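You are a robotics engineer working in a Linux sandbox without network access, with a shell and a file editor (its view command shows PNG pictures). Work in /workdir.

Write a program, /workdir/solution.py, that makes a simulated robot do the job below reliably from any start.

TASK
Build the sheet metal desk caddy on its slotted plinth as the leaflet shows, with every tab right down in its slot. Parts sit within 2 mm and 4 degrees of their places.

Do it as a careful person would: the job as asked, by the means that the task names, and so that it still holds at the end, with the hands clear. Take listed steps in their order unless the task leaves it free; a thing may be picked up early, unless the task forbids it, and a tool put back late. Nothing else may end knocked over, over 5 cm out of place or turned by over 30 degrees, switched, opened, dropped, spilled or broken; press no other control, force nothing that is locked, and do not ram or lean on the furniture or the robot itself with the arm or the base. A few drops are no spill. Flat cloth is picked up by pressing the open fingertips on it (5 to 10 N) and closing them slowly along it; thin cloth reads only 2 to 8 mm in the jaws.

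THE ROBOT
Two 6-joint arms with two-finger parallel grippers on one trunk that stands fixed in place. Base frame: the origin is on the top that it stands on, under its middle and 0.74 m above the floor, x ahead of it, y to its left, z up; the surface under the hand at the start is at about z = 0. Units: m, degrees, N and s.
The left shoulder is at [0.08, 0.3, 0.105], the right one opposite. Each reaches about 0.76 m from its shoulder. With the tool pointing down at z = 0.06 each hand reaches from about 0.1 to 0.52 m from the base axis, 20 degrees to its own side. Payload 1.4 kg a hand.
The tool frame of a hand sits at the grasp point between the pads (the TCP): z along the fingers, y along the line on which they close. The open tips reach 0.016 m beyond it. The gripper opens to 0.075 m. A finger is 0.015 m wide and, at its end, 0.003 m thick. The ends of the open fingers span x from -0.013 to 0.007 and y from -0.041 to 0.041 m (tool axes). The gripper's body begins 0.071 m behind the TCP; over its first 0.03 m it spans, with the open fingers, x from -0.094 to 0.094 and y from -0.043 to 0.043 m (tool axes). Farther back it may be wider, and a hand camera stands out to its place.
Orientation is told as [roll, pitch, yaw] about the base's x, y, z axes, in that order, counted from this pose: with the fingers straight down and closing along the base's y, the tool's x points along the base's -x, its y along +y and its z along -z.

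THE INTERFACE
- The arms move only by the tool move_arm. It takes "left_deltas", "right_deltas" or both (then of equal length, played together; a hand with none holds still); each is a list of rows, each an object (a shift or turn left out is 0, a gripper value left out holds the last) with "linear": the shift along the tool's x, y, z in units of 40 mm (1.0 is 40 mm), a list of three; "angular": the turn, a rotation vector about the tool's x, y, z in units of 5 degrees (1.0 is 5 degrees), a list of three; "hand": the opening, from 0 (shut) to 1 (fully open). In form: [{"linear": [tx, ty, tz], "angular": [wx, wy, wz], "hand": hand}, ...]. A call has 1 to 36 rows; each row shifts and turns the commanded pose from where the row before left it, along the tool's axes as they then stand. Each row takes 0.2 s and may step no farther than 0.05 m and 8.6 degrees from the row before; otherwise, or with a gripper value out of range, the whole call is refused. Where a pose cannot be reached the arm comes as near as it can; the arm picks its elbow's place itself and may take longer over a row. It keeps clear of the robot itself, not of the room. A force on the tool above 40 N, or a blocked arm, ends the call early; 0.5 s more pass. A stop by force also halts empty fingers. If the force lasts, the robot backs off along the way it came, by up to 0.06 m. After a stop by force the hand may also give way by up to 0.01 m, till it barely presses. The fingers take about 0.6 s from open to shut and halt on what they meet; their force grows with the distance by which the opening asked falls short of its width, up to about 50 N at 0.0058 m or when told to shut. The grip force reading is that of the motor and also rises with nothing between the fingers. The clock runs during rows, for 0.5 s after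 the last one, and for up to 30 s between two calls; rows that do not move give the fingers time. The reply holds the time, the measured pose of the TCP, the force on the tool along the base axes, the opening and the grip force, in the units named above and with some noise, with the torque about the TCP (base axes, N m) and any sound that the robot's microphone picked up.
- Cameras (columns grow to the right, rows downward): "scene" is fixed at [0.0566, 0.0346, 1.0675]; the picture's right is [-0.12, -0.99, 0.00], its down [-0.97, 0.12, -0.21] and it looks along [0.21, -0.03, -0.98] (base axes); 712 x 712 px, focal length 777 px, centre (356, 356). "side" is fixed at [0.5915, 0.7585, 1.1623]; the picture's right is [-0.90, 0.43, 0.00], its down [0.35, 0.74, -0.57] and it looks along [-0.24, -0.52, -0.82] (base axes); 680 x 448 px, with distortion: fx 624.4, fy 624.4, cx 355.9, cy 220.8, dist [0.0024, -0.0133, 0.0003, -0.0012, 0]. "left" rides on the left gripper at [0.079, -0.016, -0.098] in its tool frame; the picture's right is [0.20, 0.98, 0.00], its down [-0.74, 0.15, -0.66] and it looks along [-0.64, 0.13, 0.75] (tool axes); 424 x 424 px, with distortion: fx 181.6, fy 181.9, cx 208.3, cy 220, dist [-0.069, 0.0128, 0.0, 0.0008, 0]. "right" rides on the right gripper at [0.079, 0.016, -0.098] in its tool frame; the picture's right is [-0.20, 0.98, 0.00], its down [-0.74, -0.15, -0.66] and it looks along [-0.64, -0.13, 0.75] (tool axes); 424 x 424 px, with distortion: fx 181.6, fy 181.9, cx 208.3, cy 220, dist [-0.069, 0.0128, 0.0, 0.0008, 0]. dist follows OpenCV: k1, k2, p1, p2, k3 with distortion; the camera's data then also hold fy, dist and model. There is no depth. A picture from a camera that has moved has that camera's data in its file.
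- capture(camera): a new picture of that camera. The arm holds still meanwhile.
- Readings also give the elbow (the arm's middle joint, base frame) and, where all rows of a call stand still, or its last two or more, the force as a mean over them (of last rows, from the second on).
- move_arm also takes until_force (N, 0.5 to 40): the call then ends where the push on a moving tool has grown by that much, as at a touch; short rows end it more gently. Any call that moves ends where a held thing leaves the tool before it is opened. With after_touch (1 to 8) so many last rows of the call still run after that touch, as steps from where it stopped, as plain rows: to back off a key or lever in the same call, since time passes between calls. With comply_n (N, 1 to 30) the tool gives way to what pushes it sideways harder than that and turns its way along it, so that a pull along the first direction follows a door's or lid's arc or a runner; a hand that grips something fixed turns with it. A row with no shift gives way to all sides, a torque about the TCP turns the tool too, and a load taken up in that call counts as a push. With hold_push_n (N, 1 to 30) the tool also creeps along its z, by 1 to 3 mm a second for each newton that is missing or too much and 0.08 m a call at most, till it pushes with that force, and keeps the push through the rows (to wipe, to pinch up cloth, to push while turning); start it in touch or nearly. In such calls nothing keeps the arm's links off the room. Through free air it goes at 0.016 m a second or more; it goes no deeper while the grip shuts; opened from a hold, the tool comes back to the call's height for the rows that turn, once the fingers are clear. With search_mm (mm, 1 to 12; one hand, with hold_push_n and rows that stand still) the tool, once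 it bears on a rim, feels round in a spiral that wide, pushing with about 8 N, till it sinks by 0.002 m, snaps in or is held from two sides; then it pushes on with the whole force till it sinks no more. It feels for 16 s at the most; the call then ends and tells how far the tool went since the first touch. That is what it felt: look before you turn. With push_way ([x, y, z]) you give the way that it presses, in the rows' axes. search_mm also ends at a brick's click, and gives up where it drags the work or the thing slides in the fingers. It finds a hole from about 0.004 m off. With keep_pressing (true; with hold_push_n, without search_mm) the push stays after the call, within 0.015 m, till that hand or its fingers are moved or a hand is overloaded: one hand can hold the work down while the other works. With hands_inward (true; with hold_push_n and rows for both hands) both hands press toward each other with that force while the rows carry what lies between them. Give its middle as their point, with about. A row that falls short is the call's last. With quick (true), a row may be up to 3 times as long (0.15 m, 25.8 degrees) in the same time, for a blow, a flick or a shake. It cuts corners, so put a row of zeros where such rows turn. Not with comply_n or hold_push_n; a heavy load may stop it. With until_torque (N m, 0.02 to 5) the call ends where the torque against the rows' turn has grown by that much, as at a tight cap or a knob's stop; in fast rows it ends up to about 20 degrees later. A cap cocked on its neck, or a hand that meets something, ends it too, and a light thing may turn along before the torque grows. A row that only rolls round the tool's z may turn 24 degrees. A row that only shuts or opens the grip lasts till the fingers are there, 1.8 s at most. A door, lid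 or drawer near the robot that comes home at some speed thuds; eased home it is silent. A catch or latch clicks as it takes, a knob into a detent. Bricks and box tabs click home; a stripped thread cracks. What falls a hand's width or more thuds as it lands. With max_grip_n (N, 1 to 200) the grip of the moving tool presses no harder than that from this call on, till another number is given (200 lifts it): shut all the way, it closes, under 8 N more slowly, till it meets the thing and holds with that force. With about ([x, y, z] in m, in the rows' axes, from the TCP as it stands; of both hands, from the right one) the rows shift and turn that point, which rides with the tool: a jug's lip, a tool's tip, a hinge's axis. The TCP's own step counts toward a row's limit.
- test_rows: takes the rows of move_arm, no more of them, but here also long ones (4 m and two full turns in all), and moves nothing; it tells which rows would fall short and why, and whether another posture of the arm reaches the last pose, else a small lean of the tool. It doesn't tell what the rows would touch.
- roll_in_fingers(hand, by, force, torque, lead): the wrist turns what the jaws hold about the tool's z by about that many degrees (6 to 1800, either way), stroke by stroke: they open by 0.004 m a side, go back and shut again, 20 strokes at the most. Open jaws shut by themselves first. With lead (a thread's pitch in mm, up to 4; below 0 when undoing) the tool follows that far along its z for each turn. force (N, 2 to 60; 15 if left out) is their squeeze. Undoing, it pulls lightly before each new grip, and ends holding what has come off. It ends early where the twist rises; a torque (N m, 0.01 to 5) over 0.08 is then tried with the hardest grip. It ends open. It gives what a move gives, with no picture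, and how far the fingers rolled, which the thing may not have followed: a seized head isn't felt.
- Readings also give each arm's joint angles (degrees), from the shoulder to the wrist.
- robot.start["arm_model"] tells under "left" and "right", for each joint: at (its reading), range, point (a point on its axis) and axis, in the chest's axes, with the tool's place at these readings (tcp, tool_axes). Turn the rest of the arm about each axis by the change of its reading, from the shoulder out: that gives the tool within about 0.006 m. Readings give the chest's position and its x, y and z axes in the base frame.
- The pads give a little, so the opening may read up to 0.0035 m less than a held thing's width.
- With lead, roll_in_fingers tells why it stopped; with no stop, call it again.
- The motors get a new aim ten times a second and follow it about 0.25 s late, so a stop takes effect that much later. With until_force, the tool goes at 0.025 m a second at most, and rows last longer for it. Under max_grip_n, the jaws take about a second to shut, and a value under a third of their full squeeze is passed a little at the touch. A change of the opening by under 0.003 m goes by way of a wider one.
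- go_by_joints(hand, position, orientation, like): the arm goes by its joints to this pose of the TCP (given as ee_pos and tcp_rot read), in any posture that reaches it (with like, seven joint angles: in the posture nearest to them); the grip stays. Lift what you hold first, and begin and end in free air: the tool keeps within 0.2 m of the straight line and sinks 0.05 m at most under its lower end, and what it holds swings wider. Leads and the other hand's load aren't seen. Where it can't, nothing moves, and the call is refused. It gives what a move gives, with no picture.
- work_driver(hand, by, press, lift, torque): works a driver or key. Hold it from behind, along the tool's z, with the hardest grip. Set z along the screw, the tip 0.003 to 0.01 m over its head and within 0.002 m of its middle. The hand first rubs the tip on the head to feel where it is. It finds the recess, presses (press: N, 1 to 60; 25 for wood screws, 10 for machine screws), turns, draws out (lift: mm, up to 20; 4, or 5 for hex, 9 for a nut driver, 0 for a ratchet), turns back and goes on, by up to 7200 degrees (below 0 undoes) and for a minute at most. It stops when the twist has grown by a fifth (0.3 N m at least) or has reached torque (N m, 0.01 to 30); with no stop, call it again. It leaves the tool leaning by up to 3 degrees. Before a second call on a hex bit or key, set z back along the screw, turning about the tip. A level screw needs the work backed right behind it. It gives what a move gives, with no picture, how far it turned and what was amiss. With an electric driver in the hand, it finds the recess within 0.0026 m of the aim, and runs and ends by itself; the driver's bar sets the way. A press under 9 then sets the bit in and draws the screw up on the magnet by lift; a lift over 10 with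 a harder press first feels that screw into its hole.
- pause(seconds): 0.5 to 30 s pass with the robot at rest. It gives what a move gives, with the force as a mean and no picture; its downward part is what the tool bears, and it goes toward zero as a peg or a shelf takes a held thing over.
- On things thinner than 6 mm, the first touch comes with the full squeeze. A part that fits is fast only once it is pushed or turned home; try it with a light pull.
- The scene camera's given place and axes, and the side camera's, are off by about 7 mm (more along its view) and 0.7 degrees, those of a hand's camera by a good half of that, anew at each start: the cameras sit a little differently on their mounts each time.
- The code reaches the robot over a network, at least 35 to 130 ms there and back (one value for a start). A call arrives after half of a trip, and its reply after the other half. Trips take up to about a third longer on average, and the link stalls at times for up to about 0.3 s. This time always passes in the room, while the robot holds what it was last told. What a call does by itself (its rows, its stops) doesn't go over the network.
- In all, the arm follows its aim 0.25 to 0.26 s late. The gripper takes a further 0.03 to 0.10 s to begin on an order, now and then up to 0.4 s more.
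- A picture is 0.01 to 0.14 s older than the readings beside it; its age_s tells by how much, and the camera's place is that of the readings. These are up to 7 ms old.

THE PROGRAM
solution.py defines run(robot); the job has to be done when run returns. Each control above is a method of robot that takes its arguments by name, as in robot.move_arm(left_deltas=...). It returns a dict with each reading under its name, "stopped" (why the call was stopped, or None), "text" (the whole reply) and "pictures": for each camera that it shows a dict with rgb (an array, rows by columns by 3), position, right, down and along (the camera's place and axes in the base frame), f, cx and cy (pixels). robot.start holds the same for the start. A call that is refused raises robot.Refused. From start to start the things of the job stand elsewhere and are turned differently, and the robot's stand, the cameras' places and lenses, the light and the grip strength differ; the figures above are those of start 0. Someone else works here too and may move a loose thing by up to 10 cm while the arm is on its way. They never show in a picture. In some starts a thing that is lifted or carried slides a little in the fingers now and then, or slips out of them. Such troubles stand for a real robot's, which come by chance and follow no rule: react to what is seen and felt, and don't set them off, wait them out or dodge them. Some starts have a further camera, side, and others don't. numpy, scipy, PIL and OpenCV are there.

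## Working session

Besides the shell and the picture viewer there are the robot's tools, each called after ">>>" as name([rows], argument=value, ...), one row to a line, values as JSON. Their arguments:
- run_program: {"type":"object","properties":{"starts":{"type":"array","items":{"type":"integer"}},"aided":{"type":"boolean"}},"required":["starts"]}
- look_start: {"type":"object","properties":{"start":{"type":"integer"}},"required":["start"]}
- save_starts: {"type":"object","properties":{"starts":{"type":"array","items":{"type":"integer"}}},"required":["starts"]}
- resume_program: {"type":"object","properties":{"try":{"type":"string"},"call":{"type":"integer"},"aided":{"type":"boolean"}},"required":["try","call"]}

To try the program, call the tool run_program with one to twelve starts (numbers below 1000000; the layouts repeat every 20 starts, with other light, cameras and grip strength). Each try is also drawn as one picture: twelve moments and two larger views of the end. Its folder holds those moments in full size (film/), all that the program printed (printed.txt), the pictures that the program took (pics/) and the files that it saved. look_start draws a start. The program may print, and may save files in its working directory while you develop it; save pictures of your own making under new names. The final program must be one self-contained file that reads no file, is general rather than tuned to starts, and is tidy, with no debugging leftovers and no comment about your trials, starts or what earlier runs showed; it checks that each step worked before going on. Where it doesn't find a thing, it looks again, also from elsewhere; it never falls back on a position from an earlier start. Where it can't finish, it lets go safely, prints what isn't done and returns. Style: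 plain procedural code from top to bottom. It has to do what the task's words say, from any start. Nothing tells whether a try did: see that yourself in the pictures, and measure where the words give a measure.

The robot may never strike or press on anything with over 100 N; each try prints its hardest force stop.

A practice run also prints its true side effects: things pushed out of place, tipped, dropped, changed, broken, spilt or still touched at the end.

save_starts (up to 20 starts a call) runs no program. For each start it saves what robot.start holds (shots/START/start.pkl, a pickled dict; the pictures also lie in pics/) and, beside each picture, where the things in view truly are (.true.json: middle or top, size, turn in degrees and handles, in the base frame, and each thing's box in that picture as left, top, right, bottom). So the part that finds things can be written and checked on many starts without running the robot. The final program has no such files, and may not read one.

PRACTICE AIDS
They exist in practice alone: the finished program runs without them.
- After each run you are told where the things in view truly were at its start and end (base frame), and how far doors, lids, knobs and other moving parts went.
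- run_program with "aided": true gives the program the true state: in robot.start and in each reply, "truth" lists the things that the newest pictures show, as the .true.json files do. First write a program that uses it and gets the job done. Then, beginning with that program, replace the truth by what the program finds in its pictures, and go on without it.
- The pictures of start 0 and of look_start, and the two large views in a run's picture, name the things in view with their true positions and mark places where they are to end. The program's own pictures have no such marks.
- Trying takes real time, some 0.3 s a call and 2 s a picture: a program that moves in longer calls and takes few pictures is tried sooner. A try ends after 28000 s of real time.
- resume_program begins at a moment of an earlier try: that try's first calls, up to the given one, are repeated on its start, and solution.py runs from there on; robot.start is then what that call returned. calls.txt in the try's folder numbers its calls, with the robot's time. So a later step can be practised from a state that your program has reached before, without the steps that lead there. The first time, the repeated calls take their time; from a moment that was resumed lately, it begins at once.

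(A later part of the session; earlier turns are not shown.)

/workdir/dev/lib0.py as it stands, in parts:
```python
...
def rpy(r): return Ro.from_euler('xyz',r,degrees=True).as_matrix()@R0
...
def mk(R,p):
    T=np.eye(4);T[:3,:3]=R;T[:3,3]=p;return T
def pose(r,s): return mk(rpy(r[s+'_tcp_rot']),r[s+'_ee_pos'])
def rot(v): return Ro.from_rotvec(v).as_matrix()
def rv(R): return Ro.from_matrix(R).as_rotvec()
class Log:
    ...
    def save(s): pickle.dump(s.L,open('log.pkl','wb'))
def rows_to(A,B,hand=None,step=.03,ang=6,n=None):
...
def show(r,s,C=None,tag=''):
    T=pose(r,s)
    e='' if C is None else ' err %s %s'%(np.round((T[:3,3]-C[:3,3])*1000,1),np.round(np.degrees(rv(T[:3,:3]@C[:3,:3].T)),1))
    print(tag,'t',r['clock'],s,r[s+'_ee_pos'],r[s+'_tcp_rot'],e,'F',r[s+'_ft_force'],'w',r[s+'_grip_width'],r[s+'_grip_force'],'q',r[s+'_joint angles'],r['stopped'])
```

>>> run_program(starts=[0], aided=true)

```text
start 0: the program ran to its end; ended at 37 s after 46 calls; force stops 0; side effects: none; picture: runs/003_start0/film.png
truly, at the start (base frame, m): slotted plinth middle [0.247, 0.019, 0.009], turned -28.0 degrees; tall letter pocket middle [0.359, 0.397, 0.047], turned -65.0 degrees; note pocket middle [0.519, -0.236, 0.029], turned 78.0 degrees; tall pen tube middle [0.291, -0.234, 0.049], turned 64.0 degrees; middle pen tube middle [0.287, 0.218, 0.039], turned -174.0 degrees; short pen tube middle [0.422, -0.326, 0.029], turned -33.0 degrees; clip well middle [0.212, 0.222, 0.016], turned -75.0 degrees; ticket pocket middle [0.41, -0.165, 0.023], turned 133.0 degrees; leaflet middle [0.57, 0.094, 0.133], turned -87.0 degrees
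truly, at the end (base frame, m): slotted plinth middle [0.247, 0.019, 0.009], turned -28.0 degrees; tall letter pocket middle [0.36, 0.406, 0.047], turned -65.0 degrees; note pocket middle [0.519, -0.236, 0.029], turned 78.0 degrees; tall pen tube middle [0.291, -0.234, 0.049], turned 64.0 degrees; middle pen tube middle [0.287, 0.218, 0.039], turned -174.0 degrees; short pen tube middle [0.422, -0.326, 0.029], turned -33.0 degrees; clip well middle [0.212, 0.222, 0.016], turned -75.0 degrees; ticket pocket middle [0.41, -0.165, 0.023], turned 133.0 degrees; leaflet middle [0.57, 0.094, 0.133], turned -87.0 degrees; end stop middle [0.318, 0.828, 0.047], turned -90.0 degrees
 0.2, -27.8]  err [  0.3  -0.3 -16.8] [0.  0.2 0.2] F [0.2, -0.4, -0.1] w 0.0746 0.1 q [50.2, 27.1, 0.0, 89.2, 63.8, 89.8, 22.4] None
0.6 t 20.1 left [0.2672, 0.0238, 0.0458] [-0.1, 0.3, -27.8]  err [  0.2  -0.2 -17.2] [0.1 0.3 0.2] F [0.6, 0.6, -0.6] w 0.0746 0.0 q [50.2, 27.1, 0.0, 89.1, 64.0, 89.8, 22.4] None
0.6 t 20.9 left [0.2672, 0.0237, 0.046] [-0.1, 0.3, -27.8]  err [  0.2  -0.3 -18. ] [0.1 0.3 0.2] F [0.2, -0.6, -0.4] w 0.0746 0.2 q [50.2, 27.0, 0.0, 89.1, 64.1, 89.8, 22.4] None
0.9 t 22.2 left [0.3296, -0.0213, 0.0475] [-0.3, -0.2, -27.9]  err [ -0.4  -1.3 -12.5] [-0.4 -0.   0.1] F [-4.3, 4.4, -1.7] w 0.0746 0.1 q [47.9, 45.2, 0.0, 59.3, 75.2, 89.8, 20.0] None
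cap 1.3 28
0.8 t 23.4 left [0.3306, -0.021, 0.0455] [-0.1, 0.0, -28.0]  err [  0.6  -1.  -14.5] [-0.1  0.  -0. ] F [-0.1, 0.2, -0.1] w 0.0001 37.3 q [47.8, 45.5, 0.0, 59.2, 75.2, 89.9, 19.8] None
cap 1.1 30
0.8 t 24.5 left [0.3305, -0.0212, 0.0458] [-0.1, 0.0, -28.0]  err [  0.5  -1.2 -14.2] [-0.1  0.  -0. ] F [-1.4, 0.2, -0.6] w 0.0317 0.0 q [47.8, 45.5, 0.0, 59.2, 75.3, 89.9, 19.8] None
cap 1.1 32
1.4183683395385742 ['stopped', 'text', 'taken', 'truth', 'pictures'] taken
0.9 t 25.9 left [0.3311, -0.0206, 0.0968] [-0.1, -0.2, -28.0]  err [  1.1  -0.6 -63.2] [-0.2 -0.1 -0. ] F [-4.5, 5.3, -1.7] w 0.0748 0.1 q [47.7, 47.0, 0.0, 44.9, 87.9, 89.9, 19.7] None
1.5 t 28.3 left [0.3801, 0.0983, 0.0953] [-0.4, -44.6, -0.2]  err [  0.1  -1.7 -64.7] [-0.3  0.4 -0.5] F [0.9, -1.5, -0.4] w 0.0748 0.0 q [40.4, 0.1, 0.0, 118.7, 24.1, 116.7, 31.0] None
cap 1.2 36
1.8 t 30.8 left [0.3294, 0.1994, 0.0959] [0.0, -0.4, 0.0]  err [ -0.6  -0.6 -64.1] [ 0.  -0.4  0. ] F [-3.3, 1.2, -1.9] w 0.0748 0.1 q [17.8, 12.4, 0.0, 97.4, 69.9, 90.1, 17.8] None
cap 1.5 38
1.6 t 32.8 left [0.3433, 0.383, 0.0756] [0.1, 0.1, 24.9]  err [ -1.7  -2.  -64.4] [ 0.   0.1 -0.1] F [-3.5, -1.4, -0.8] w 0.0748 0.1 q [-17.4, 15.6, 0.0, 98.0, 66.5, 90.0, 7.4] None
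cap 1.7 40
0.6 t 33.9 right [0.3986, -0.2978, 0.1505] [0.3, 0.2, 0.3]  err [-1.4  2.2 -9.5] [0.3 0.2 0.3] F [-0.3, -0.1, -0.3] w 0.075 0.0 q [0.3, 26.0, 0.0, 66.7, 87.5, 89.7, -0.1] None
cap 0.9 42
1.7 t 36.2 right [0.4071, -0.1708, 0.0828] [0.3, 0.4, 42.8]  err [-2.9 -0.8 -7.2] [-0.1  0.5 -0.2] F [-3.5, -1.2, -1.1] w 0.075 0.0 q [22.7, 32.3, 0.0, 72.6, 75.5, 89.8, -20.1] None
cap 1.4 44
0.7 t 37.1 right [0.4095, -0.1699, 0.0554] [0.1, -0.2, 42.8]  err [-0.5  0.1 -4.6] [ 0.2 -0.1 -0.2] F [-2.7, -0.7, 0.2] w 0.075 0.1 q [22.7, 32.9, 0.0, 78.0, 69.0, 89.8, -20.2] None
cap 1.1 46
```

```bash
cd /workdir; cut -c1-170 runs/003_start0/printed.txt | head -26; ls runs/003_start0/pics | grep png | tr '\n' ' '; cat > dev/mont.py <<'E'
import sys,cv2,numpy as np
# usage: mont.py out cols scale [crop x0,y0,x1,y1] files
out,cols,sc=sys.argv[1],int(sys.argv[2]),float(sys.argv[3]);fs=sys.argv[4:];crop=None
if fs[0].count(',')==3: crop=[int(x) for x in fs[0].split(',')];fs=fs[1:]
ims=[]
for f in fs:
    im=cv2.imread(f)
    if crop: im=im[crop[1]:crop[3],crop[0]:crop[2]]
    im=cv2.resize(im,None,fx=sc,fy=sc,interpolation=cv2.INTER_CUBIC if sc>1 else cv2.INTER_AREA)
    cv2.putText(im,f.split('/')[-1][:-4],(4,14),0,.5,(0,255,255),1);ims.append(im)
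h=max(i.shape[0] for i in ims);w=max(i.shape[1] for i in ims)
ims=[cv2.copyMakeBorder(i,0,h-i.shape[0],0,w-i.shape[1],0) for i in ims]
while len(ims)%cols: ims.append(ims[0]*0)
cv2.imwrite(out,np.vstack([np.hstack(ims[i:i+cols]) for i in range(0,len(ims),cols)]))
E
cd runs/003_start0/pics; python3 /workdir/dev/mont.py /workdir/v/a.png 4 1 $(ls *left.png *right.png | sort | tail -n +3)
```

```text
/workdir/runs/003_start0 ['.link', 'solution.py', 'printed.txt']
0.9 t 1.1 left [0.3918, 0.2979, 0.1518] [-0.1, 0.3, 0.0]  err [  1.8  -2.1 -18.2] [-0.1  0.3  0. ] F [-0.9, 0.2, -0.2] w 0.0746 0.1 q [0.3, 24.4, 0.0, 68.7, 87.2, 89.9, 0
1.0 t 2.4 left [0.3021, 0.2991, 0.1555] [-0.2, 0.3, 0.0]  err [  2.1  -0.9 -14.5] [-0.2  0.3  0. ] F [2.6, -1.2, 1.8] w 0.0746 0.0 q [0.1, 3.6, 0.0, 94.0, 82.7, 89.8, 0.0
cap 1.2 3
1.5 t 4.9 left [0.2816, 0.0502, 0.1466] [-0.4, -0.4, -30.0]  err [  1.6   0.2 -13.4] [-0.5 -0.1 -0. ] F [-2.4, 2.7, -1.6] w 0.0746 0.0 q [46.2, 23.3, 0.0, 71.3, 84.8, 89.
cap 1.2 5
1.1 t 6.4 left [0.3009, 0.0008, 0.0681] [-0.3, -0.3, -27.9]  err [  0.9   0.8 -11.9] [-0.4 -0.1  0.1] F [2.0, -1.9, 1.4] w 0.0746 0.0 q [48.7, 34.9, 0.0, 71.7, 72.9, 89.8
cap 1.5 7
0.9 t 7.5 left [0.2721, 0.0191, 0.0448] [-0.2, 0.1, -28.0]  err [  2.1  -0.9 -15.2] [-0.1  0.2  0. ] F [1.9, -2.0, 0.4] w 0.0746 0.2 q [50.1, 28.4, 0.0, 87.4, 64.2, 89.8,
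cap 1.2 9
0.6 t 8.3 left [0.2721, 0.0196, 0.0446] [-0.2, 0.2, -27.9]  err [  1.1  -0.4 -15.4] [-0.1  0.3  0.1] F [0.8, -1.7, 0.8] w 0.0746 0.0 q [50.1, 28.4, 0.0, 87.4, 64.3, 89.8,
0.6 t 9.1 left [0.2726, 0.0199, 0.0444] [-0.2, 0.2, -27.9]  err [  0.6  -0.1 -15.6] [-0.1  0.3  0.1] F [-0.7, -0.4, 0.5] w 0.0746 0.0 q [50.0, 28.4, 0.0, 87.4, 64.3, 89.8
0.6 t 9.9 left [0.2738, 0.0199, 0.0453] [-0.2, 0.0, -27.8]  err [  0.8  -0.1 -14.7] [-0.2  0.1  0.2] F [-0.1, -2.2, 0.3] w 0.0746 0.1 q [49.9, 28.4, 0.0, 87.2, 64.4, 89.8
0.7 t 10.7 left [0.2733, 0.0194, 0.0453] [-0.2, 0.0, -27.8]  err [  1.3  -0.6 -14.7] [-0.2  0.1  0.2] F [0.6, -0.7, -0.8] w 0.0746 0.0 q [50.0, 28.4, 0.0, 87.2, 64.4, 89.
0.6 t 11.5 left [0.2723, 0.019, 0.0454] [-0.2, 0.0, -28.0]  err [  1.3  -1.  -14.6] [-0.2  0.1 -0. ] F [1.5, -0.9, 0.5] w 0.0746 0.0 q [50.1, 28.4, 0.0, 87.2, 64.4, 89.8,
1.2 t 12.2 left [0.2721, 0.0195, 0.0451] [-0.2, 0.1, -27.9]  err [  2.1  -0.5 -14.9] [-0.1  0.2  0.1] F [1.5, -1.4, -0.1] w 0.0746 0.2 q [50.1, 28.3, 0.0, 87.4, 64.4, 89.
0.6 t 13.0 left [0.2711, 0.0201, 0.0449] [-0.2, 0.1, -27.9]  err [  2.1   0.1 -15.1] [-0.1  0.2  0.1] F [1.8, -1.9, -0.2] w 0.0746 0.0 q [50.1, 28.1, 0.0, 87.7, 64.2, 89.
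0.6 t 13.8 left [0.2701, 0.0198, 0.0448] [-0.2, 0.2, -28.0]  err [  2.1  -0.2 -15.2] [-0.1  0.3  0. ] F [1.2, -1.7, 0.6] w 0.0746 0.0 q [50.3, 28.1, 0.0, 87.8, 64.2, 89.8
0.6 t 14.6 left [0.2686, 0.0198, 0.0454] [-0.2, 0.2, -28.0]  err [  1.6  -0.2 -14.6] [-0.1  0.3  0. ] F [0.8, -0.7, 0.3] w 0.0746 0.1 q [50.5, 27.8, 0.0, 88.0, 64.2, 89.8
0.7 t 15.4 left [0.2688, 0.0201, 0.045] [-0.2, 0.2, -28.0]  err [  1.8  -0.9 -15. ] [-0.1  0.3  0. ] F [1.4, -0.4, 0.7] w 0.0746 0.0 q [50.4, 27.9, 0.0, 88.1, 64.2, 89.8,
0.7 t 16.2 left [0.2681, 0.0214, 0.0452] [-0.2, 0.2, -27.9]  err [  1.1  -0.6 -14.8] [-0.1  0.3  0.1] F [0.2, -1.4, 0.0] w 0.0746 0.0 q [50.4, 27.5, 0.0, 88.6, 64.0, 89.8
0.6 t 17.0 left [0.2678, 0.0221, 0.0447] [-0.2, 0.2, -27.9]  err [  0.8  -0.9 -15.3] [-0.1  0.3  0.1] F [0.7, -0.9, -0.2] w 0.0746 0.0 q [50.3, 27.3, 0.0, 88.9, 63.9, 89.
1.1 t 17.8 left [0.2672, 0.023, 0.0446] [-0.2, 0.2, -27.8]  err [  0.2  -1.  -15.4] [-0.1  0.3  0.2] F [0.1, -0.9, -0.3] w 0.0746 0.1 q [50.3, 27.2, 0.0, 89.2, 63.7, 89.8
0.6 t 18.5 left [0.2676, 0.0238, 0.0453] [-0.2, 0.2, -27.8]  err [  0.6  -0.2 -15.7] [-0.1  0.3  0.2] F [-0.1, -0.6, -1.0] w 0.0746 0.0 q [50.2, 27.1, 0.0, 89.2, 63.8, 89
0.5 t 19.3 left [0.2673, 0.0237, 0.0452] [-0.1, 0.2, -27.8]  err [  0.3  -0.3 -16.8] [0.  0.2 0.2] F [0.2, -0.4, -0.1] w 0.0746 0.1 q [50.2, 27.1, 0.0, 89.2, 63.8, 89.8, 
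0.6 t 20.1 left [0.2672, 0.0238, 0.0458] [-0.1, 0.3, -27.8]  err [  0.2  -0.2 -17.2] [0.1 0.3 0.2] F [0.6, 0.6, -0.6] w 0.0746 0.0 q [50.2, 27.1, 0.0, 89.1, 64.0, 89.8, 2
000_left.png 000_right.png 000_scene.png 000_side.png 003_left.png 005_left.png 008_left.png 010_left.png 032_left.png 034_left.png 036_left.png 037_scene.png 040_left.png 043_left.png 045_left.png 047_right.png 050_right.png 052_right.png 
```

View /workdir/v/a.png

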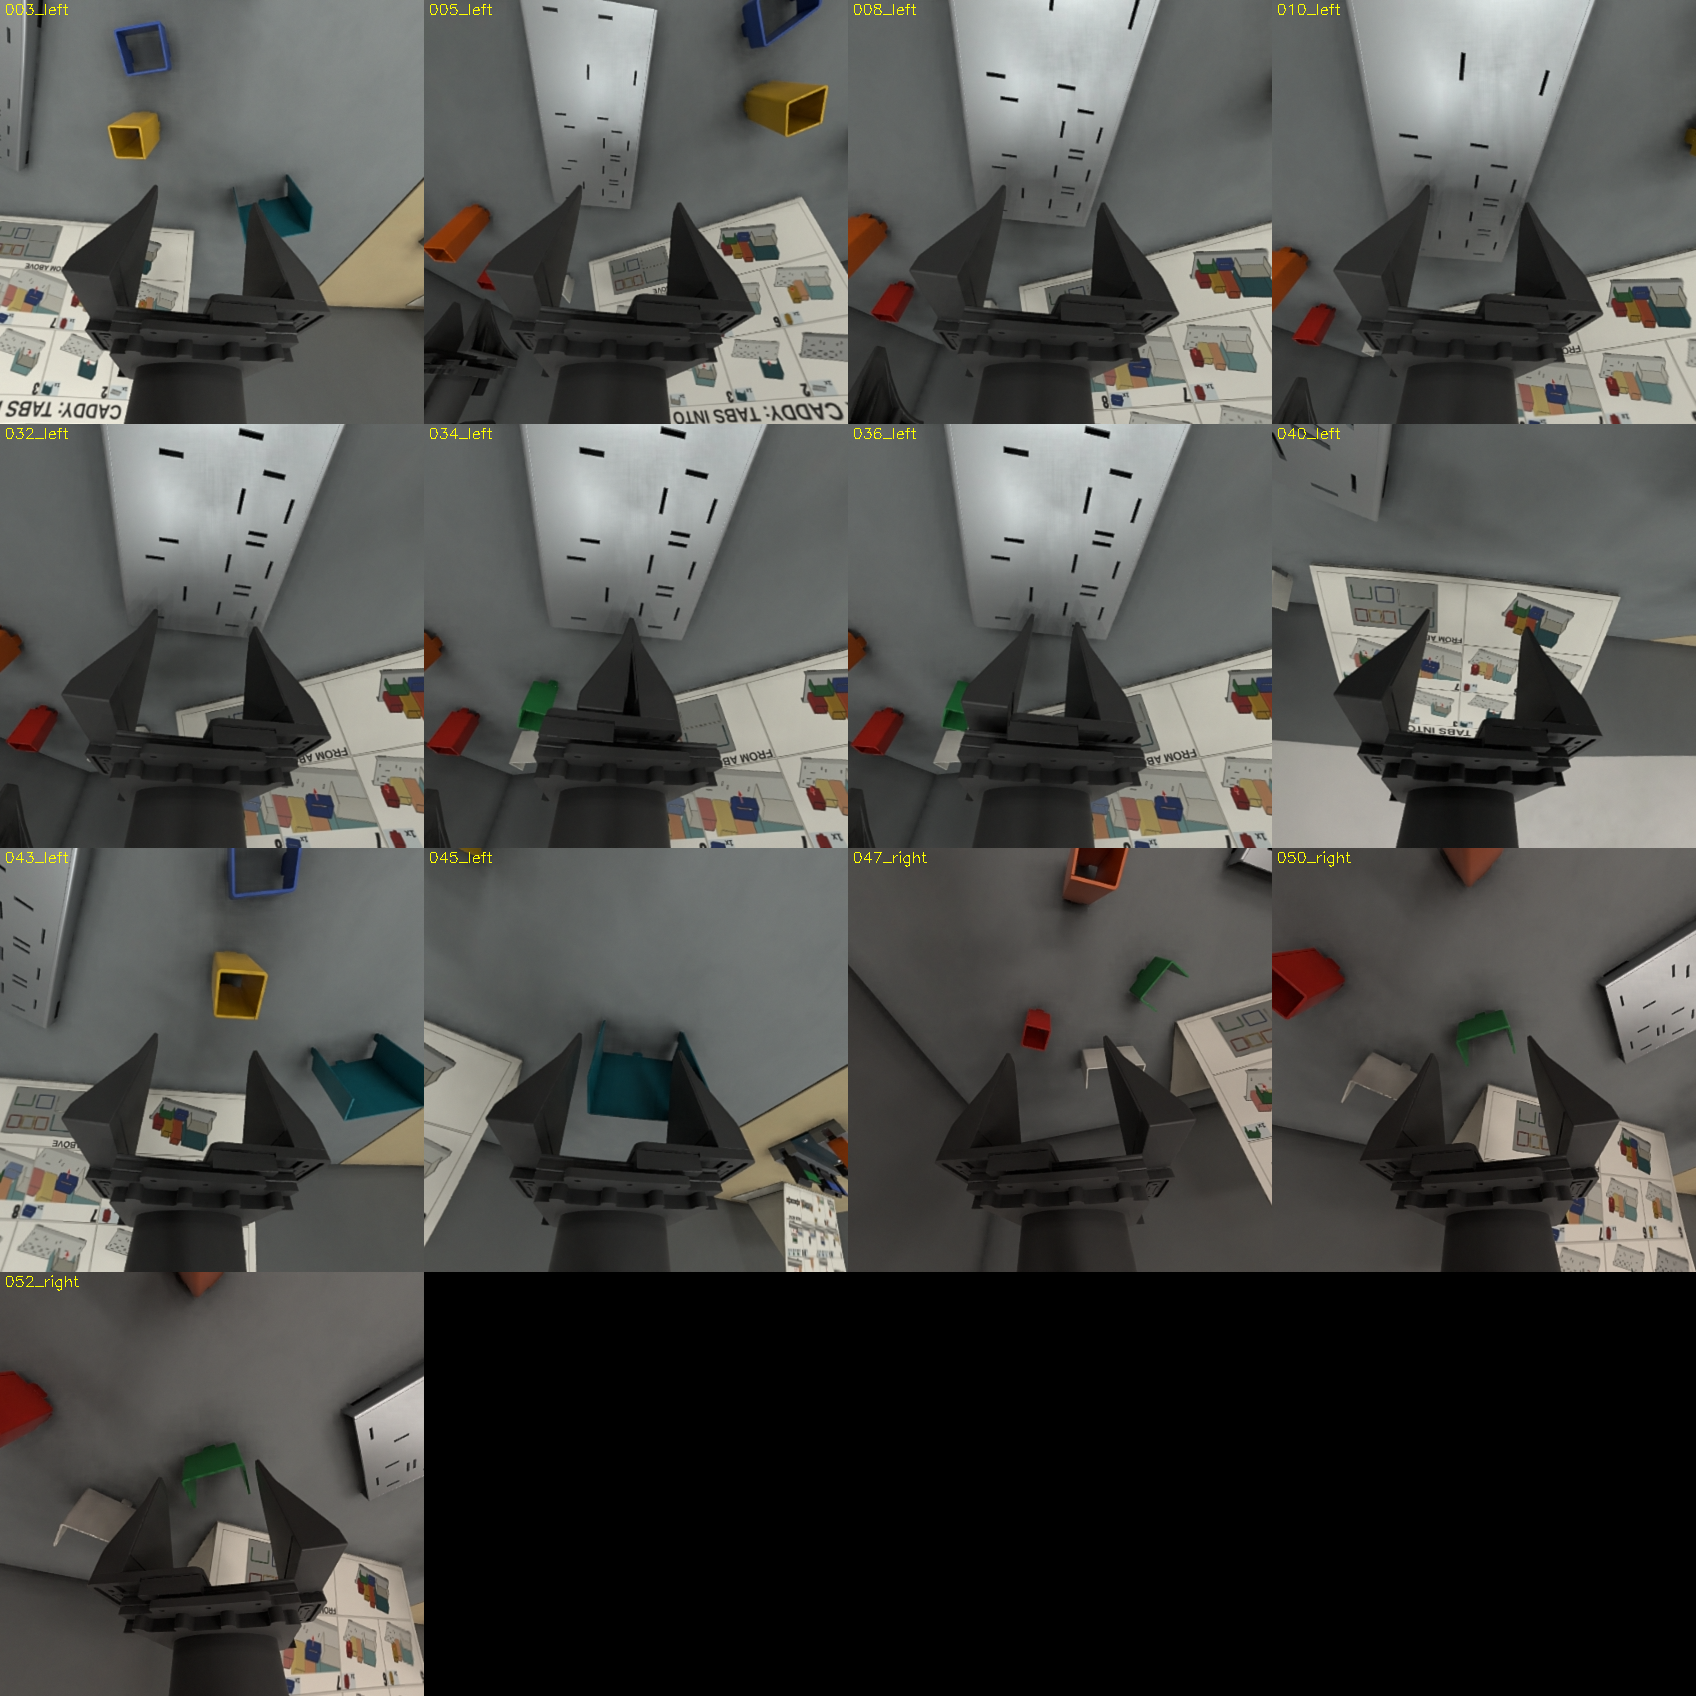

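```bash
cd /workdir; cat > dev/slots.py <<'E'
import sys;sys.path.insert(0,'dev')
from lib0 import *
import cv2
from scipy.optimize import least_squares
px=np.array([(436,113),(226,277),(650,272),(438,355),(227,518),(652,514),(791,110),(791,261),(716,186),(867,185),(973,108),(973,259),(898,184),(1049,183),(1155,106),(1155,257),(1079,183),(1231,181),(717,468),(929,466),(1112,398),(991,510),(1233,507)],float)
a=np.radians(-.55);p=(px-[732,340])/5.05*[1,-1];p=p@np.array([[np.cos(a),np.sin(a)],[-np.sin(a),np.cos(a)]])
S=np.c_[p,np.zeros(len(p))]/1000
L=pickle.load(open('runs/003_start0/log.pkl','rb'))
TP=mk(rot([0,0,np.radians(-28)]),[.247,.019,.018])
def K(c): return np.array([[c['f'],0,c['cx']],[0,c.get('fy',c['f']),c['cy']],[0,0,1]])
def proj(c,T,X):
    return cv2.projectPoints(X,rv(T[:3,:3]),T[:3,3].copy(),K(c),np.array(c.get('dist',np.zeros(5)),float))[0][:,0]
obs=[]
for i,(n,k,o) in enumerate(L):
    if n=='move_arm': last=o
    if n!='capture' or i not in (5,7,9,28,30,32): continue
    c=o['pictures']['left'];TC=mk(np.c_[c['right'],c['down'],c['along']],c['position'])
    g=cv2.cvtColor(c['rgb'],cv2.COLOR_RGB2GRAY).astype(np.float32)
    bg=cv2.morphologyEx(g,cv2.MORPH_CLOSE,np.ones((11,11)));dk=1-g/bg
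    n_,lab,st,cen=cv2.connectedComponentsWithStats(((dk>.35)&(bg>95)).astype(np.uint8))
    B=[]
    for j in range(1,n_):
        if 5<st[j,4]<300 and st[j,1]>0:
            m=cv2.dilate((lab==j).astype(np.uint8),np.ones((3,3)))>0;m&=(lab==0)|(lab==j)
            y,x=np.nonzero(m);w=np.clip(dk[m]-.05,0,1);B.append([x@w/w.sum(),y@w/w.sum()])
    B=np.array(B);T=np.linalg.inv(TC)@TP;u=proj(c,T,S)
    best=max(((np.exp(-np.min(((u[:,None]+[dx,dy]-B)**2).sum(-1),1)/18).sum(),dx,dy) for dx in range(-30,31,2) for dy in range(-30,31,2)))
    u=u+best[1:]
    for th in (4,4,3,2,1.5):
        D=np.linalg.norm(u[:,None]-B,axis=-1);j=D.argmin(1);ok=D.min(1)<th
        _,r,t=cv2.solvePnP(S[ok],B[j[ok]],K(c),c['dist'],rv(T[:3,:3]),T[:3,3].copy(),True)
        T=mk(rot(r.ravel()),t.ravel());u=proj(c,T,S)
    TCt=TP@np.linalg.inv(T);TT=pose(last,'left');X=np.linalg.inv(TT)@TC;TTt=TCt@np.linalg.inv(X)
    print(i,ok.sum(),'rms %.2f'%np.sqrt(((u[ok]-B[j[ok]])**2).mean()),'cam d',np.round((TCt-TC)[:3,3]*1000,1),'rot',np.round(np.degrees(rv(TCt[:3,:3]@TC[:3,:3].T)),2),'tcp d',np.round((TTt-TT)[:3,3]*1000,1),last['left_joint angles'])
    obs.append((c,T,ok,B[j[ok]]))
print(X)
def res(x):
    S2=S.copy();S2[:,:2]+=x[:46].reshape(-1,2)/1000;r=[x[:46]*.1]
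    for k,(c,T,ok,b) in enumerate(obs):
        d=x[46+6*k:52+6*k];r.append((proj(c,T@mk(rot(d[:3]/100),d[3:]/1000),S2[ok])-b).ravel())
    return np.concatenate(r)
o=least_squares(res,np.zeros(46+6*len(obs)),loss='soft_l1',f_scale=.2);print(np.std(o.fun[46:]))
print(np.round(np.c_[S[:,:2]*1000,S[:,:2]*1000+o.x[:46].reshape(-1,2)],2))
E
python3 dev/slots.py; cd runs/003_start0/pics; python3 /workdir/dev/mont.py /workdir/v/a.png 1 6 130,0,330,130 032_left.png
```

```text
5 21 rms 0.16 cam d [1.  5.1 6.3] rot [ 2.26 -0.32 -3.01] tcp d [0.3 5.  5.7] [46.2, 23.3, 0.0, 71.3, 84.8, 89.7, 16.2]
7 14 rms 0.32 cam d [2.4 8.1 4.5] rot [ 2.03 -0.15 -3.43] tcp d [1.3 7.1 3.9] [48.7, 34.9, 0.0, 71.7, 72.9, 89.8, 20.8]
9 9 rms 0.20 cam d [1.9 7.3 3.9] rot [ 2.34 -0.55 -2.99] tcp d [1.6 7.3 3.8] [50.1, 28.4, 0.0, 87.4, 64.2, 89.8, 22.2]
28 15 rms 0.38 cam d [-0.4  8.4  3.9] rot [ 1.11 -0.84 -3.47] tcp d [-0.4  5.6  4.6] [47.9, 45.2, 0.0, 59.3, 75.2, 89.8, 20.0]
30 17 rms 0.34 cam d [0.6 8.3 4.2] rot [ 1.44 -0.31 -3.42] tcp d [-0.3  6.2  4. ] [47.8, 45.5, 0.0, 59.2, 75.2, 89.9, 19.8]
32 16 rms 0.38 cam d [-0.1  8.7  4.1] rot [ 1.23 -0.71 -3.44] tcp d [-0.3  6.2  4.5] [47.8, 45.5, 0.0, 59.2, 75.3, 89.9, 19.8]
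[[ 0.2047 -0.7372 -0.6438  0.0777]
 [ 0.9788  0.1551  0.1334 -0.0166]
 [ 0.0014 -0.6576  0.7535 -0.0973]
 [ 0.      0.      0.      1.    ]]
0.1521806309706368
[[ -58.18   45.51  -58.16   45.89]
 [-100.07   13.44 -100.12   13.93]
 [ -16.11   13.62  -15.8    13.6 ]
 [ -58.24   -2.41  -58.26   -2.35]
 [-100.33  -34.29 -100.24  -34.46]
 [ -16.17  -34.3   -15.91  -34.5 ]
 [  12.12   45.43   11.85   45.57]
 [  11.83   15.53   11.77   15.62]
 [  -2.88   30.52   -2.8    30.57]
 [  27.03   30.44   27.12   30.62]
 [  48.16   45.48   47.7    45.52]
 [  47.87   15.58   47.9    15.56]
 [  33.17   30.57   33.13   30.48]
 [  63.07   30.49   63.1    30.53]
 [  84.2    45.53   83.7    45.43]
 [  83.92   15.63   83.28   15.51]
 [  69.01   30.43   69.13   30.55]
 [  99.11   30.54   99.3    30.82]
 [  -3.21  -25.32   -2.91  -25.47]
 [  38.77  -25.32   39.17  -25.47]
 [  75.13  -12.21   74.93  -12.54]
 [  50.96  -34.15   51.23  -34.68]
 [  98.89  -34.02   98.89  -34.02]]
```

View /workdir/v/a.png

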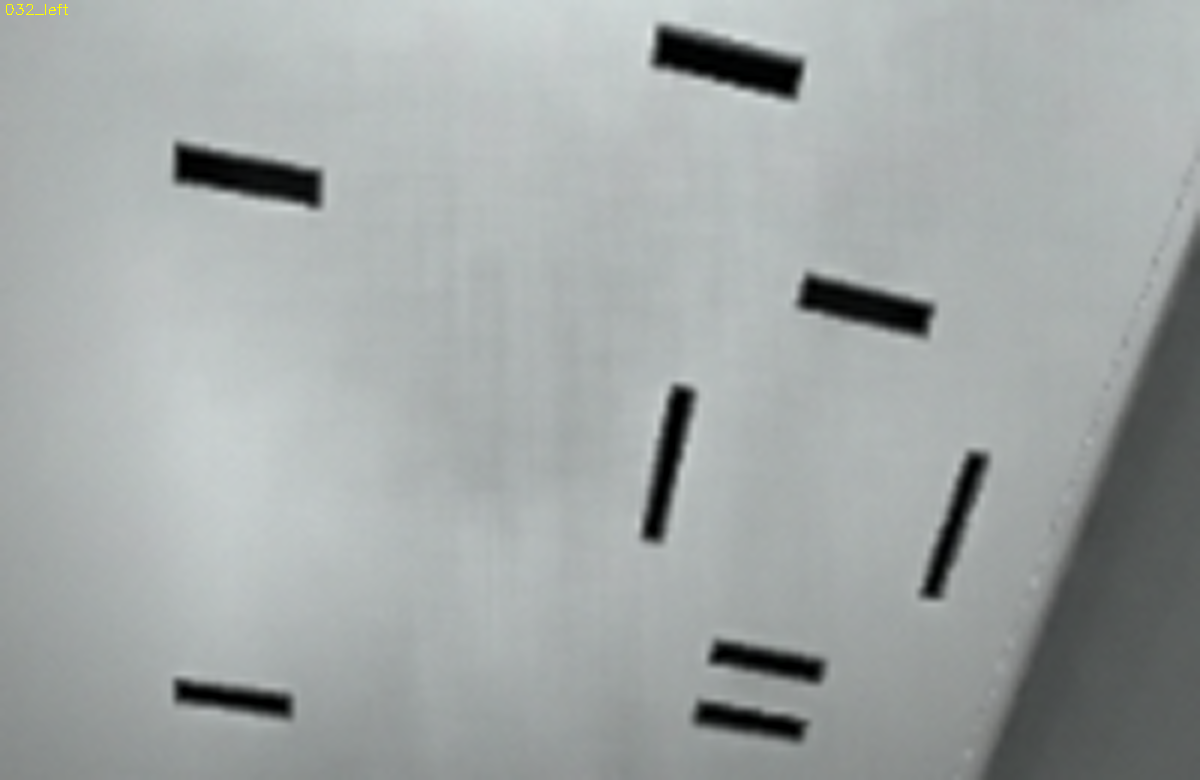

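```bash
cd /workdir; cat > dev/lib1.py <<'E'
from lib0 import *
BASE={'left':np.array([.06,.3,.105]),'right':np.array([.06,-.3,.105])}
RT=np.array([[0,0,1.],[0,1,0],[-1,0,0]])
LO=np.radians([-148,-88,-88,-88,-88,-118]);HI=np.radians([148,118,85,88,88,118])
def tr(*p): return mk(np.eye(3),p)
def Rx(a): return mk(rot([a,0,0]),0)
def Ry(a): return mk(rot([0,a,0]),0)
def Rz(a): return mk(rot([0,0,a]),0)
def fk(s,q):
    return tr(*BASE[s])@Rz(q[0])@tr(.02,0,0)@Ry(q[1])@tr(0,0,.264)@Ry(q[2])@tr(.245,0,.06)@Ry(q[3])@tr(.074,0,0)@Rz(q[4])@Rx(q[5])@mk(RT,[.1663,0,-.044])
def qread(r,s):
    j=np.radians(r[s+'_joint angles']);k=-1 if s=='left' else 1
    return np.array([k*j[0],j[1],j[3]-np.pi/2,j[4],-k*(j[5]-np.pi/2),k*j[6]])
def ik(s,T):
    R=T[:3,:3];W=T[:3,3]-R@[.044,0,.1663]-BASE[s]
    a=np.arctan2(W[1],W[0]);M=rot([0,0,-a])@R;z=M[:,2]
    e=np.arcsin(z[1]);ph=np.arctan2(-z[2],z[0])
    r=np.hypot(W[0],W[1])-.02-.074*np.cos(ph);h=W[2]+.074*np.sin(ph)
    l2=np.hypot(.245,.06);D=np.hypot(r,h);cc=(D*D-.264**2-l2**2)/(2*.264*l2)
    if abs(cc)>1: return None
    g=np.arccos(cc);b=np.arctan2(r,h)-np.arctan2(l2*np.sin(g),.264+l2*np.cos(g));c=g-np.arctan2(.245,.06)
    N=(rot([0,ph,0])@rot([0,0,e])).T@M@RT.T
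    return np.array([a,b,c,ph-b-c,e,np.arctan2(N[2,1],N[1,1])])
def ok(q,m=2): return q is not None and np.all(q>LO+np.radians(m)) and np.all(q<HI-np.radians(m))
class Arm:
    def __init__(s,R): s.R=R;s.last=R.start
    def T(s,h): return pose(s.last,h)
    def go(s,h,B,hand=None,joint=False,step=.03,ang=6,quiet=False,**k):
        A=s.T(h);q1=ik(h,B);assert ok(q1),('unreach',None if q1 is None else np.degrees(q1))
        if joint:
            q0=ik(h,A);n=1
            while True:
                P=[fk(h,q0+(q1-q0)*i/n) for i in range(n+1)]
                rows=[r for a,b in zip(P,P[1:]) for r in rows_to(a,b,hand,step,ang)]
                if len(rows)==n: break
                n+=1
        else: rows=rows_to(A,B,hand,step,ang)
        return s.rows(h,rows,B,quiet,**k)
    def rows(s,h,rows,B=None,quiet=False,**k):
        while rows:
            s.last=r=s.R.move_arm(**{h+'_deltas':rows[:36]},**k);rows=rows[36:]
        if not quiet: show(r,h,B,str(len(s.R.L)-1))
        return r
    def cap(s,c): o=s.R.capture(camera=c);return o['pictures'][c]
def P(p,o): return mk(rpy(o),p)
if __name__=='__main__':
    L=pickle.load(open('runs/003_start0/log.pkl','rb'))
    for n,k,o in L[::6]:
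        if 'clock' in o:
            for s in BASE: print(np.round((fk(s,qread(o,s))-pose(o,s))[:3,3]*1000,1),np.round(np.degrees(ik(s,pose(o,s))-qread(o,s)),2))
    for T in [mk(np.c_[[-1,0,0],[0,0,1],[0,1,0]],[.37,.06,.09]),mk(np.c_[[-1,0,0],[0,0,1],[0,1,0]],[.37,-.05,.15])]: print(np.linalg.det(T),np.degrees(ik('right',T)))
E
python3 dev/lib1.py 2>&1 | tail -8
cat > solution.py <<'E'
import sys,os
sys.path.insert(0,'/workdir/dev')
from lib1 import *
def run(robot):
    R=Log(robot);A=Arm(R)
    try:
        H=lambda p:mk(np.c_[[-1,0,0],[0,0,1],[0,1,0]],p)
        A.go('left',P([.30,.25,.145],[0,0,6]));A.go('left',P([.287,.213,.125],[0,0,9]));A.cap('left')
        A.go('left',P([.287,.213,.058],[0,0,9]),step=.015);A.cap('left')
        r=A.rows('left',[{'hand':0}],max_grip_n=30);A.cap('left')
        A.go('left',P([.287,.213,.15],[0,0,9]),step=.015);A.cap('left')
        A.go('left',P([.28,.10,.155],[0,0,0]));A.cap('left')
        A.go('right',P([.36,-.27,.2],[0,-30,0]),hand=0)
        A.go('right',H([.33,-.10,.2]),joint=True);A.cap('right');A.cap('scene');A.cap('side')
        A.go('right',H([.35,.03,.15]));A.cap('right')
        A.go('right',H([.36,.11,.11]));A.cap('right')
        A.go('right',H([.36,.135,.10]));A.cap('right');A.cap('left')
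        A.go('right',H([.35,-.05,.2]))
        A.go('left',P([.26,.10,.155],[0,0,-75]));A.cap('right');A.cap('scene')
        A.go('left',P([.28,.10,.155],[0,0,0]))
        A.go('left',P([.287,.213,.15],[0,0,9]))
        A.go('left',P([.287,.213,.062],[0,0,9]),step=.015)
        A.rows('left',[{'hand':1}])
        A.go('left',P([.287,.213,.15],[0,0,9]))
        A.go('left',P([.28,.10,.155],[0,0,0]));A.cap('right')
        A.go('left',P([.26,.10,.155],[0,0,-75]));A.cap('right')
        A.go('right',H([.35,.0,.2]));A.cap('right');A.cap('left')
        A.rows('left',[{'hand':0}]);A.cap('right')
        A.go('left',P([.28,.10,.155],[0,0,0]));A.cap('right')
    finally: R.save()
E
```

```text
[-0.4  0.1 -0.1] [ 0.03 -0.01 -0.01 -0.05  0.01  0.03]
[-0.3 -0.1 -0. ] [ 0.02  0.08 -0.11  0.04 -0.    0.02]
[ 0.1 -0.3  0.3] [ 0.05  0.06  0.    0.05 -0.06  0.05]
[-0.2 -0.1 -0. ] [ 0.02  0.05 -0.08  0.03 -0.    0.02]
[ 0.5 -0.2 -0.1] [-0.05 -0.05  0.06  0.04  0.03 -0.05]
[-0.2 -0.1 -0. ] [ 0.02  0.05 -0.08  0.03 -0.    0.02]
1.0 [ 28.6864  41.3848  30.0195 -71.4042  61.3136  90.    ]
1.0 [ 13.3028  24.5861  39.8287 -64.4148  76.6972  90.    ]
```

```bash
cd /workdir; python3 - <<'E'
s=open('solution.py').read()
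s=s.replace("H=lambda p:mk(np.c_[[-1,0,0],[0,0,1],[0,1,0]],p)","H=lambda p:mk(rot([0,0,-.35])@np.c_[[-1,0,0],[0,0,1],[0,1,0]],p)")
s=s.replace("H([.35,.03,.15])","H([.33,.02,.14])").replace("H([.36,.11,.11])","H([.34,.09,.105])").replace("H([.36,.135,.10])","H([.352,.118,.10])").replace("H([.35,-.05,.2])","H([.32,-.05,.2])").replace("H([.35,.0,.2])","H([.31,-.01,.2])")
s=s.replace("A.go('right',H([.32,-.05,.2]))","A.go('right',H([.33,.0,.11]));A.go('right',H([.32,-.05,.2]))")
open('solution.py','w').write(s)
E
```

```text
(no output)
```

>>> run_program(starts=[0])

```text
start 0: the program ran to its end; ended at 49 s after 44 calls; force stops 0; side effects: none; picture: runs/004_start0/film.png
truly, at the start (base frame, m): slotted plinth middle [0.247, 0.019, 0.009], turned -28.0 degrees; tall letter pocket middle [0.359, 0.397, 0.047], turned -65.0 degrees; note pocket middle [0.519, -0.236, 0.029], turned 78.0 degrees; tall pen tube middle [0.291, -0.234, 0.049], turned 64.0 degrees; middle pen tube middle [0.287, 0.218, 0.039], turned -174.0 degrees; short pen tube middle [0.422, -0.326, 0.029], turned -33.0 degrees; clip well middle [0.212, 0.222, 0.016], turned -75.0 degrees; ticket pocket middle [0.41, -0.165, 0.023], turned 133.0 degrees; leaflet middle [0.57, 0.094, 0.133], turned -87.0 degrees
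truly, at the end (base frame, m): slotted plinth middle [0.247, 0.019, 0.009], turned -28.0 degrees; tall letter pocket middle [0.359, 0.397, 0.047], turned -65.0 degrees; note pocket middle [0.519, -0.236, 0.029], turned 78.0 degrees; tall pen tube middle [0.288, -0.297, 0.016], turned -102.0 degrees; middle pen tube middle [0.29, 0.215, 0.039], turned -172.0 degrees; short pen tube middle [0.422, -0.326, 0.029], turned -33.0 degrees; clip well middle [0.212, 0.222, 0.016], turned -75.0 degrees; ticket pocket middle [0.41, -0.165, 0.023], turned 133.0 degrees; leaflet middle [0.57, 0.094, 0.133], turned -87.0 degrees
] F [-1.2, -1.5, 1.2] w 0.0 36.1 q [39.6, 31.0, 0.0, 136.0, -76.9, 59.8, 90.0] None
21 t 21.2 right [0.3517, 0.1175, 0.1019] [90.5, -0.2, -20.0]  err [-0.3 -0.5  1.9] [ 0.4 -0.4  0.1] F [-0.8, -1.1, 0.8] w 0.0 36.7 q [41.8, 35.4, 0.0, 129.3, -75.1, 61.8, 90.0] None
24 t 22.8 right [0.3325, 0.0037, 0.1068] [89.6, 0.4, -19.8]  err [ 2.5  3.7 -3.2] [-0.2  0.5  0.3] F [0.9, 2.0, -2.0] w 0.0 36.5 q [27.2, 24.4, 0.0, 149.4, -83.2, 47.0, 90.0] None
25 t 24.2 right [0.318, -0.0503, 0.1977] [89.8, 0.3, -20.0]  err [-2.  -0.3 -2.3] [-0.1  0.4  0.1] F [-1.6, 0.5, -1.7] w 0.0 36.7 q [17.9, -5.6, 0.0, 151.6, -55.6, 37.9, 90.0] None
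26 t 27.5 left [0.2607, 0.0996, 0.1534] [-0.2, 0.4, -74.4]  err [ 0.7 -0.4 -1.6] [0.3 0.3 0.6] F [2.9, -2.4, 0.3] w 0.0315 29.6 q [48.8, 11.8, 0.0, 85.1, 83.5, 89.9, -25.6] None
29 t 30.8 left [0.2791, 0.099, 0.1549] [0.1, -0.1, -1.3]  err [-0.9 -1.  -0.1] [ 0.1 -0.1 -1.3] F [0.7, -0.9, 0.5] w 0.0315 29.6 q [37.6, 13.5, 0.0, 82.7, 83.9, 90.1, 36.3] None
30 t 32.2 left [0.2871, 0.2146, 0.1506] [0.0, 0.2, 9.6]  err [0.1 1.6 0.6] [-0.   0.2  0.6] F [-0.8, -0.6, -0.6] w 0.0315 29.7 q [16.1, 2.4, 0.0, 96.4, 81.4, 90.0, 25.7] None
31 t 34.0 left [0.2878, 0.2128, 0.0643] [-0.2, -0.5, 9.4]  err [ 0.8 -0.2  2.3] [-0.1 -0.5  0.4] F [-0.4, 0.5, 0.8] w 0.0315 29.1 q [16.4, 3.6, 0.0, 114.8, 61.1, 90.1, 25.9] None
32 t 35.5 left [0.2871, 0.2128, 0.0634] [-0.1, -0.5, 9.2]  F [0.6, 0.7, 1.2] w 0.0751 0.1 q [16.5, 3.5, 0.0, 115.1, 60.9, 90.1, 25.8] None
33 t 36.7 left [0.2857, 0.2137, 0.1473] [0.0, 0.5, 9.0]  err [-1.3  0.7 -2.7] [-0.1  0.5  0. ] F [-2.5, -0.4, -1.5] w 0.0751 0.0 q [16.3, 2.4, 0.0, 97.2, 80.9, 89.7, 25.3] None
34 t 38.1 left [0.281, 0.1008, 0.1574] [-0.6, -0.4, 0.0]  err [1.  0.8 2.4] [-0.6 -0.4 -0. ] F [-1.5, 2.8, -1.5] w 0.0751 0.1 q [36.9, 13.0, 0.0, 82.7, 83.7, 89.8, 36.8] None
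36 t 41.3 left [0.26, 0.0985, 0.1536] [-0.1, 0.6, -74.8]  err [ 0.  -1.5 -1.4] [0.6 0.3 0.2] F [2.6, -2.4, 2.3] w 0.0751 0.1 q [49.2, 12.1, 0.0, 84.8, 83.7, 90.2, -25.6] None
38 t 42.4 right [0.3091, -0.0123, 0.2023] [90.2, -0.4, -20.1]  err [-0.9 -2.3  2.3] [ 0.1 -0.4 -0. ] F [-0.7, -1.8, 0.4] w 0.0 36.3 q [26.5, -5.0, 0.0, 150.0, -55.3, 46.7, 89.8] None
41 t 45.8 left [0.26, 0.099, 0.1543] [-0.1, 0.6, -75.0]  F [-1.2, 1.1, -0.7] w 0.0 15.3 q [49.1, 11.9, 0.0, 84.8, 83.9, 90.2, -25.9] None
43 t 49.0 left [0.2794, 0.0991, 0.1544] [0.3, 0.2, -0.8]  err [-0.6 -0.9 -0.6] [ 0.3  0.2 -0.8] F [1.6, -0.4, -0.2] w 0.0 15.3 q [37.5, 13.8, 0.0, 82.4, 84.1, 90.1, 36.7] None
```

```bash
cd /workdir/runs/004_start0/pics; ls *png | tr '\n' ' '; python3 /workdir/dev/mont.py /workdir/v/a.png 4 1 $(ls *left.png *right.png | sort | tail -n +3| sed -n '1p;3p;5p;6p;8p;9p;11,14p;16,17p')
```

```text
000_left.png 000_right.png 000_scene.png 000_side.png 003_left.png 005_left.png 008_left.png 010_left.png 012_left.png 016_right.png 017_scene.png 018_side.png 020_right.png 022_right.png 024_right.png 025_left.png 030_right.png 031_scene.png 039_right.png 042_right.png 044_right.png 045_left.png 047_right.png 050_right.png 
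```

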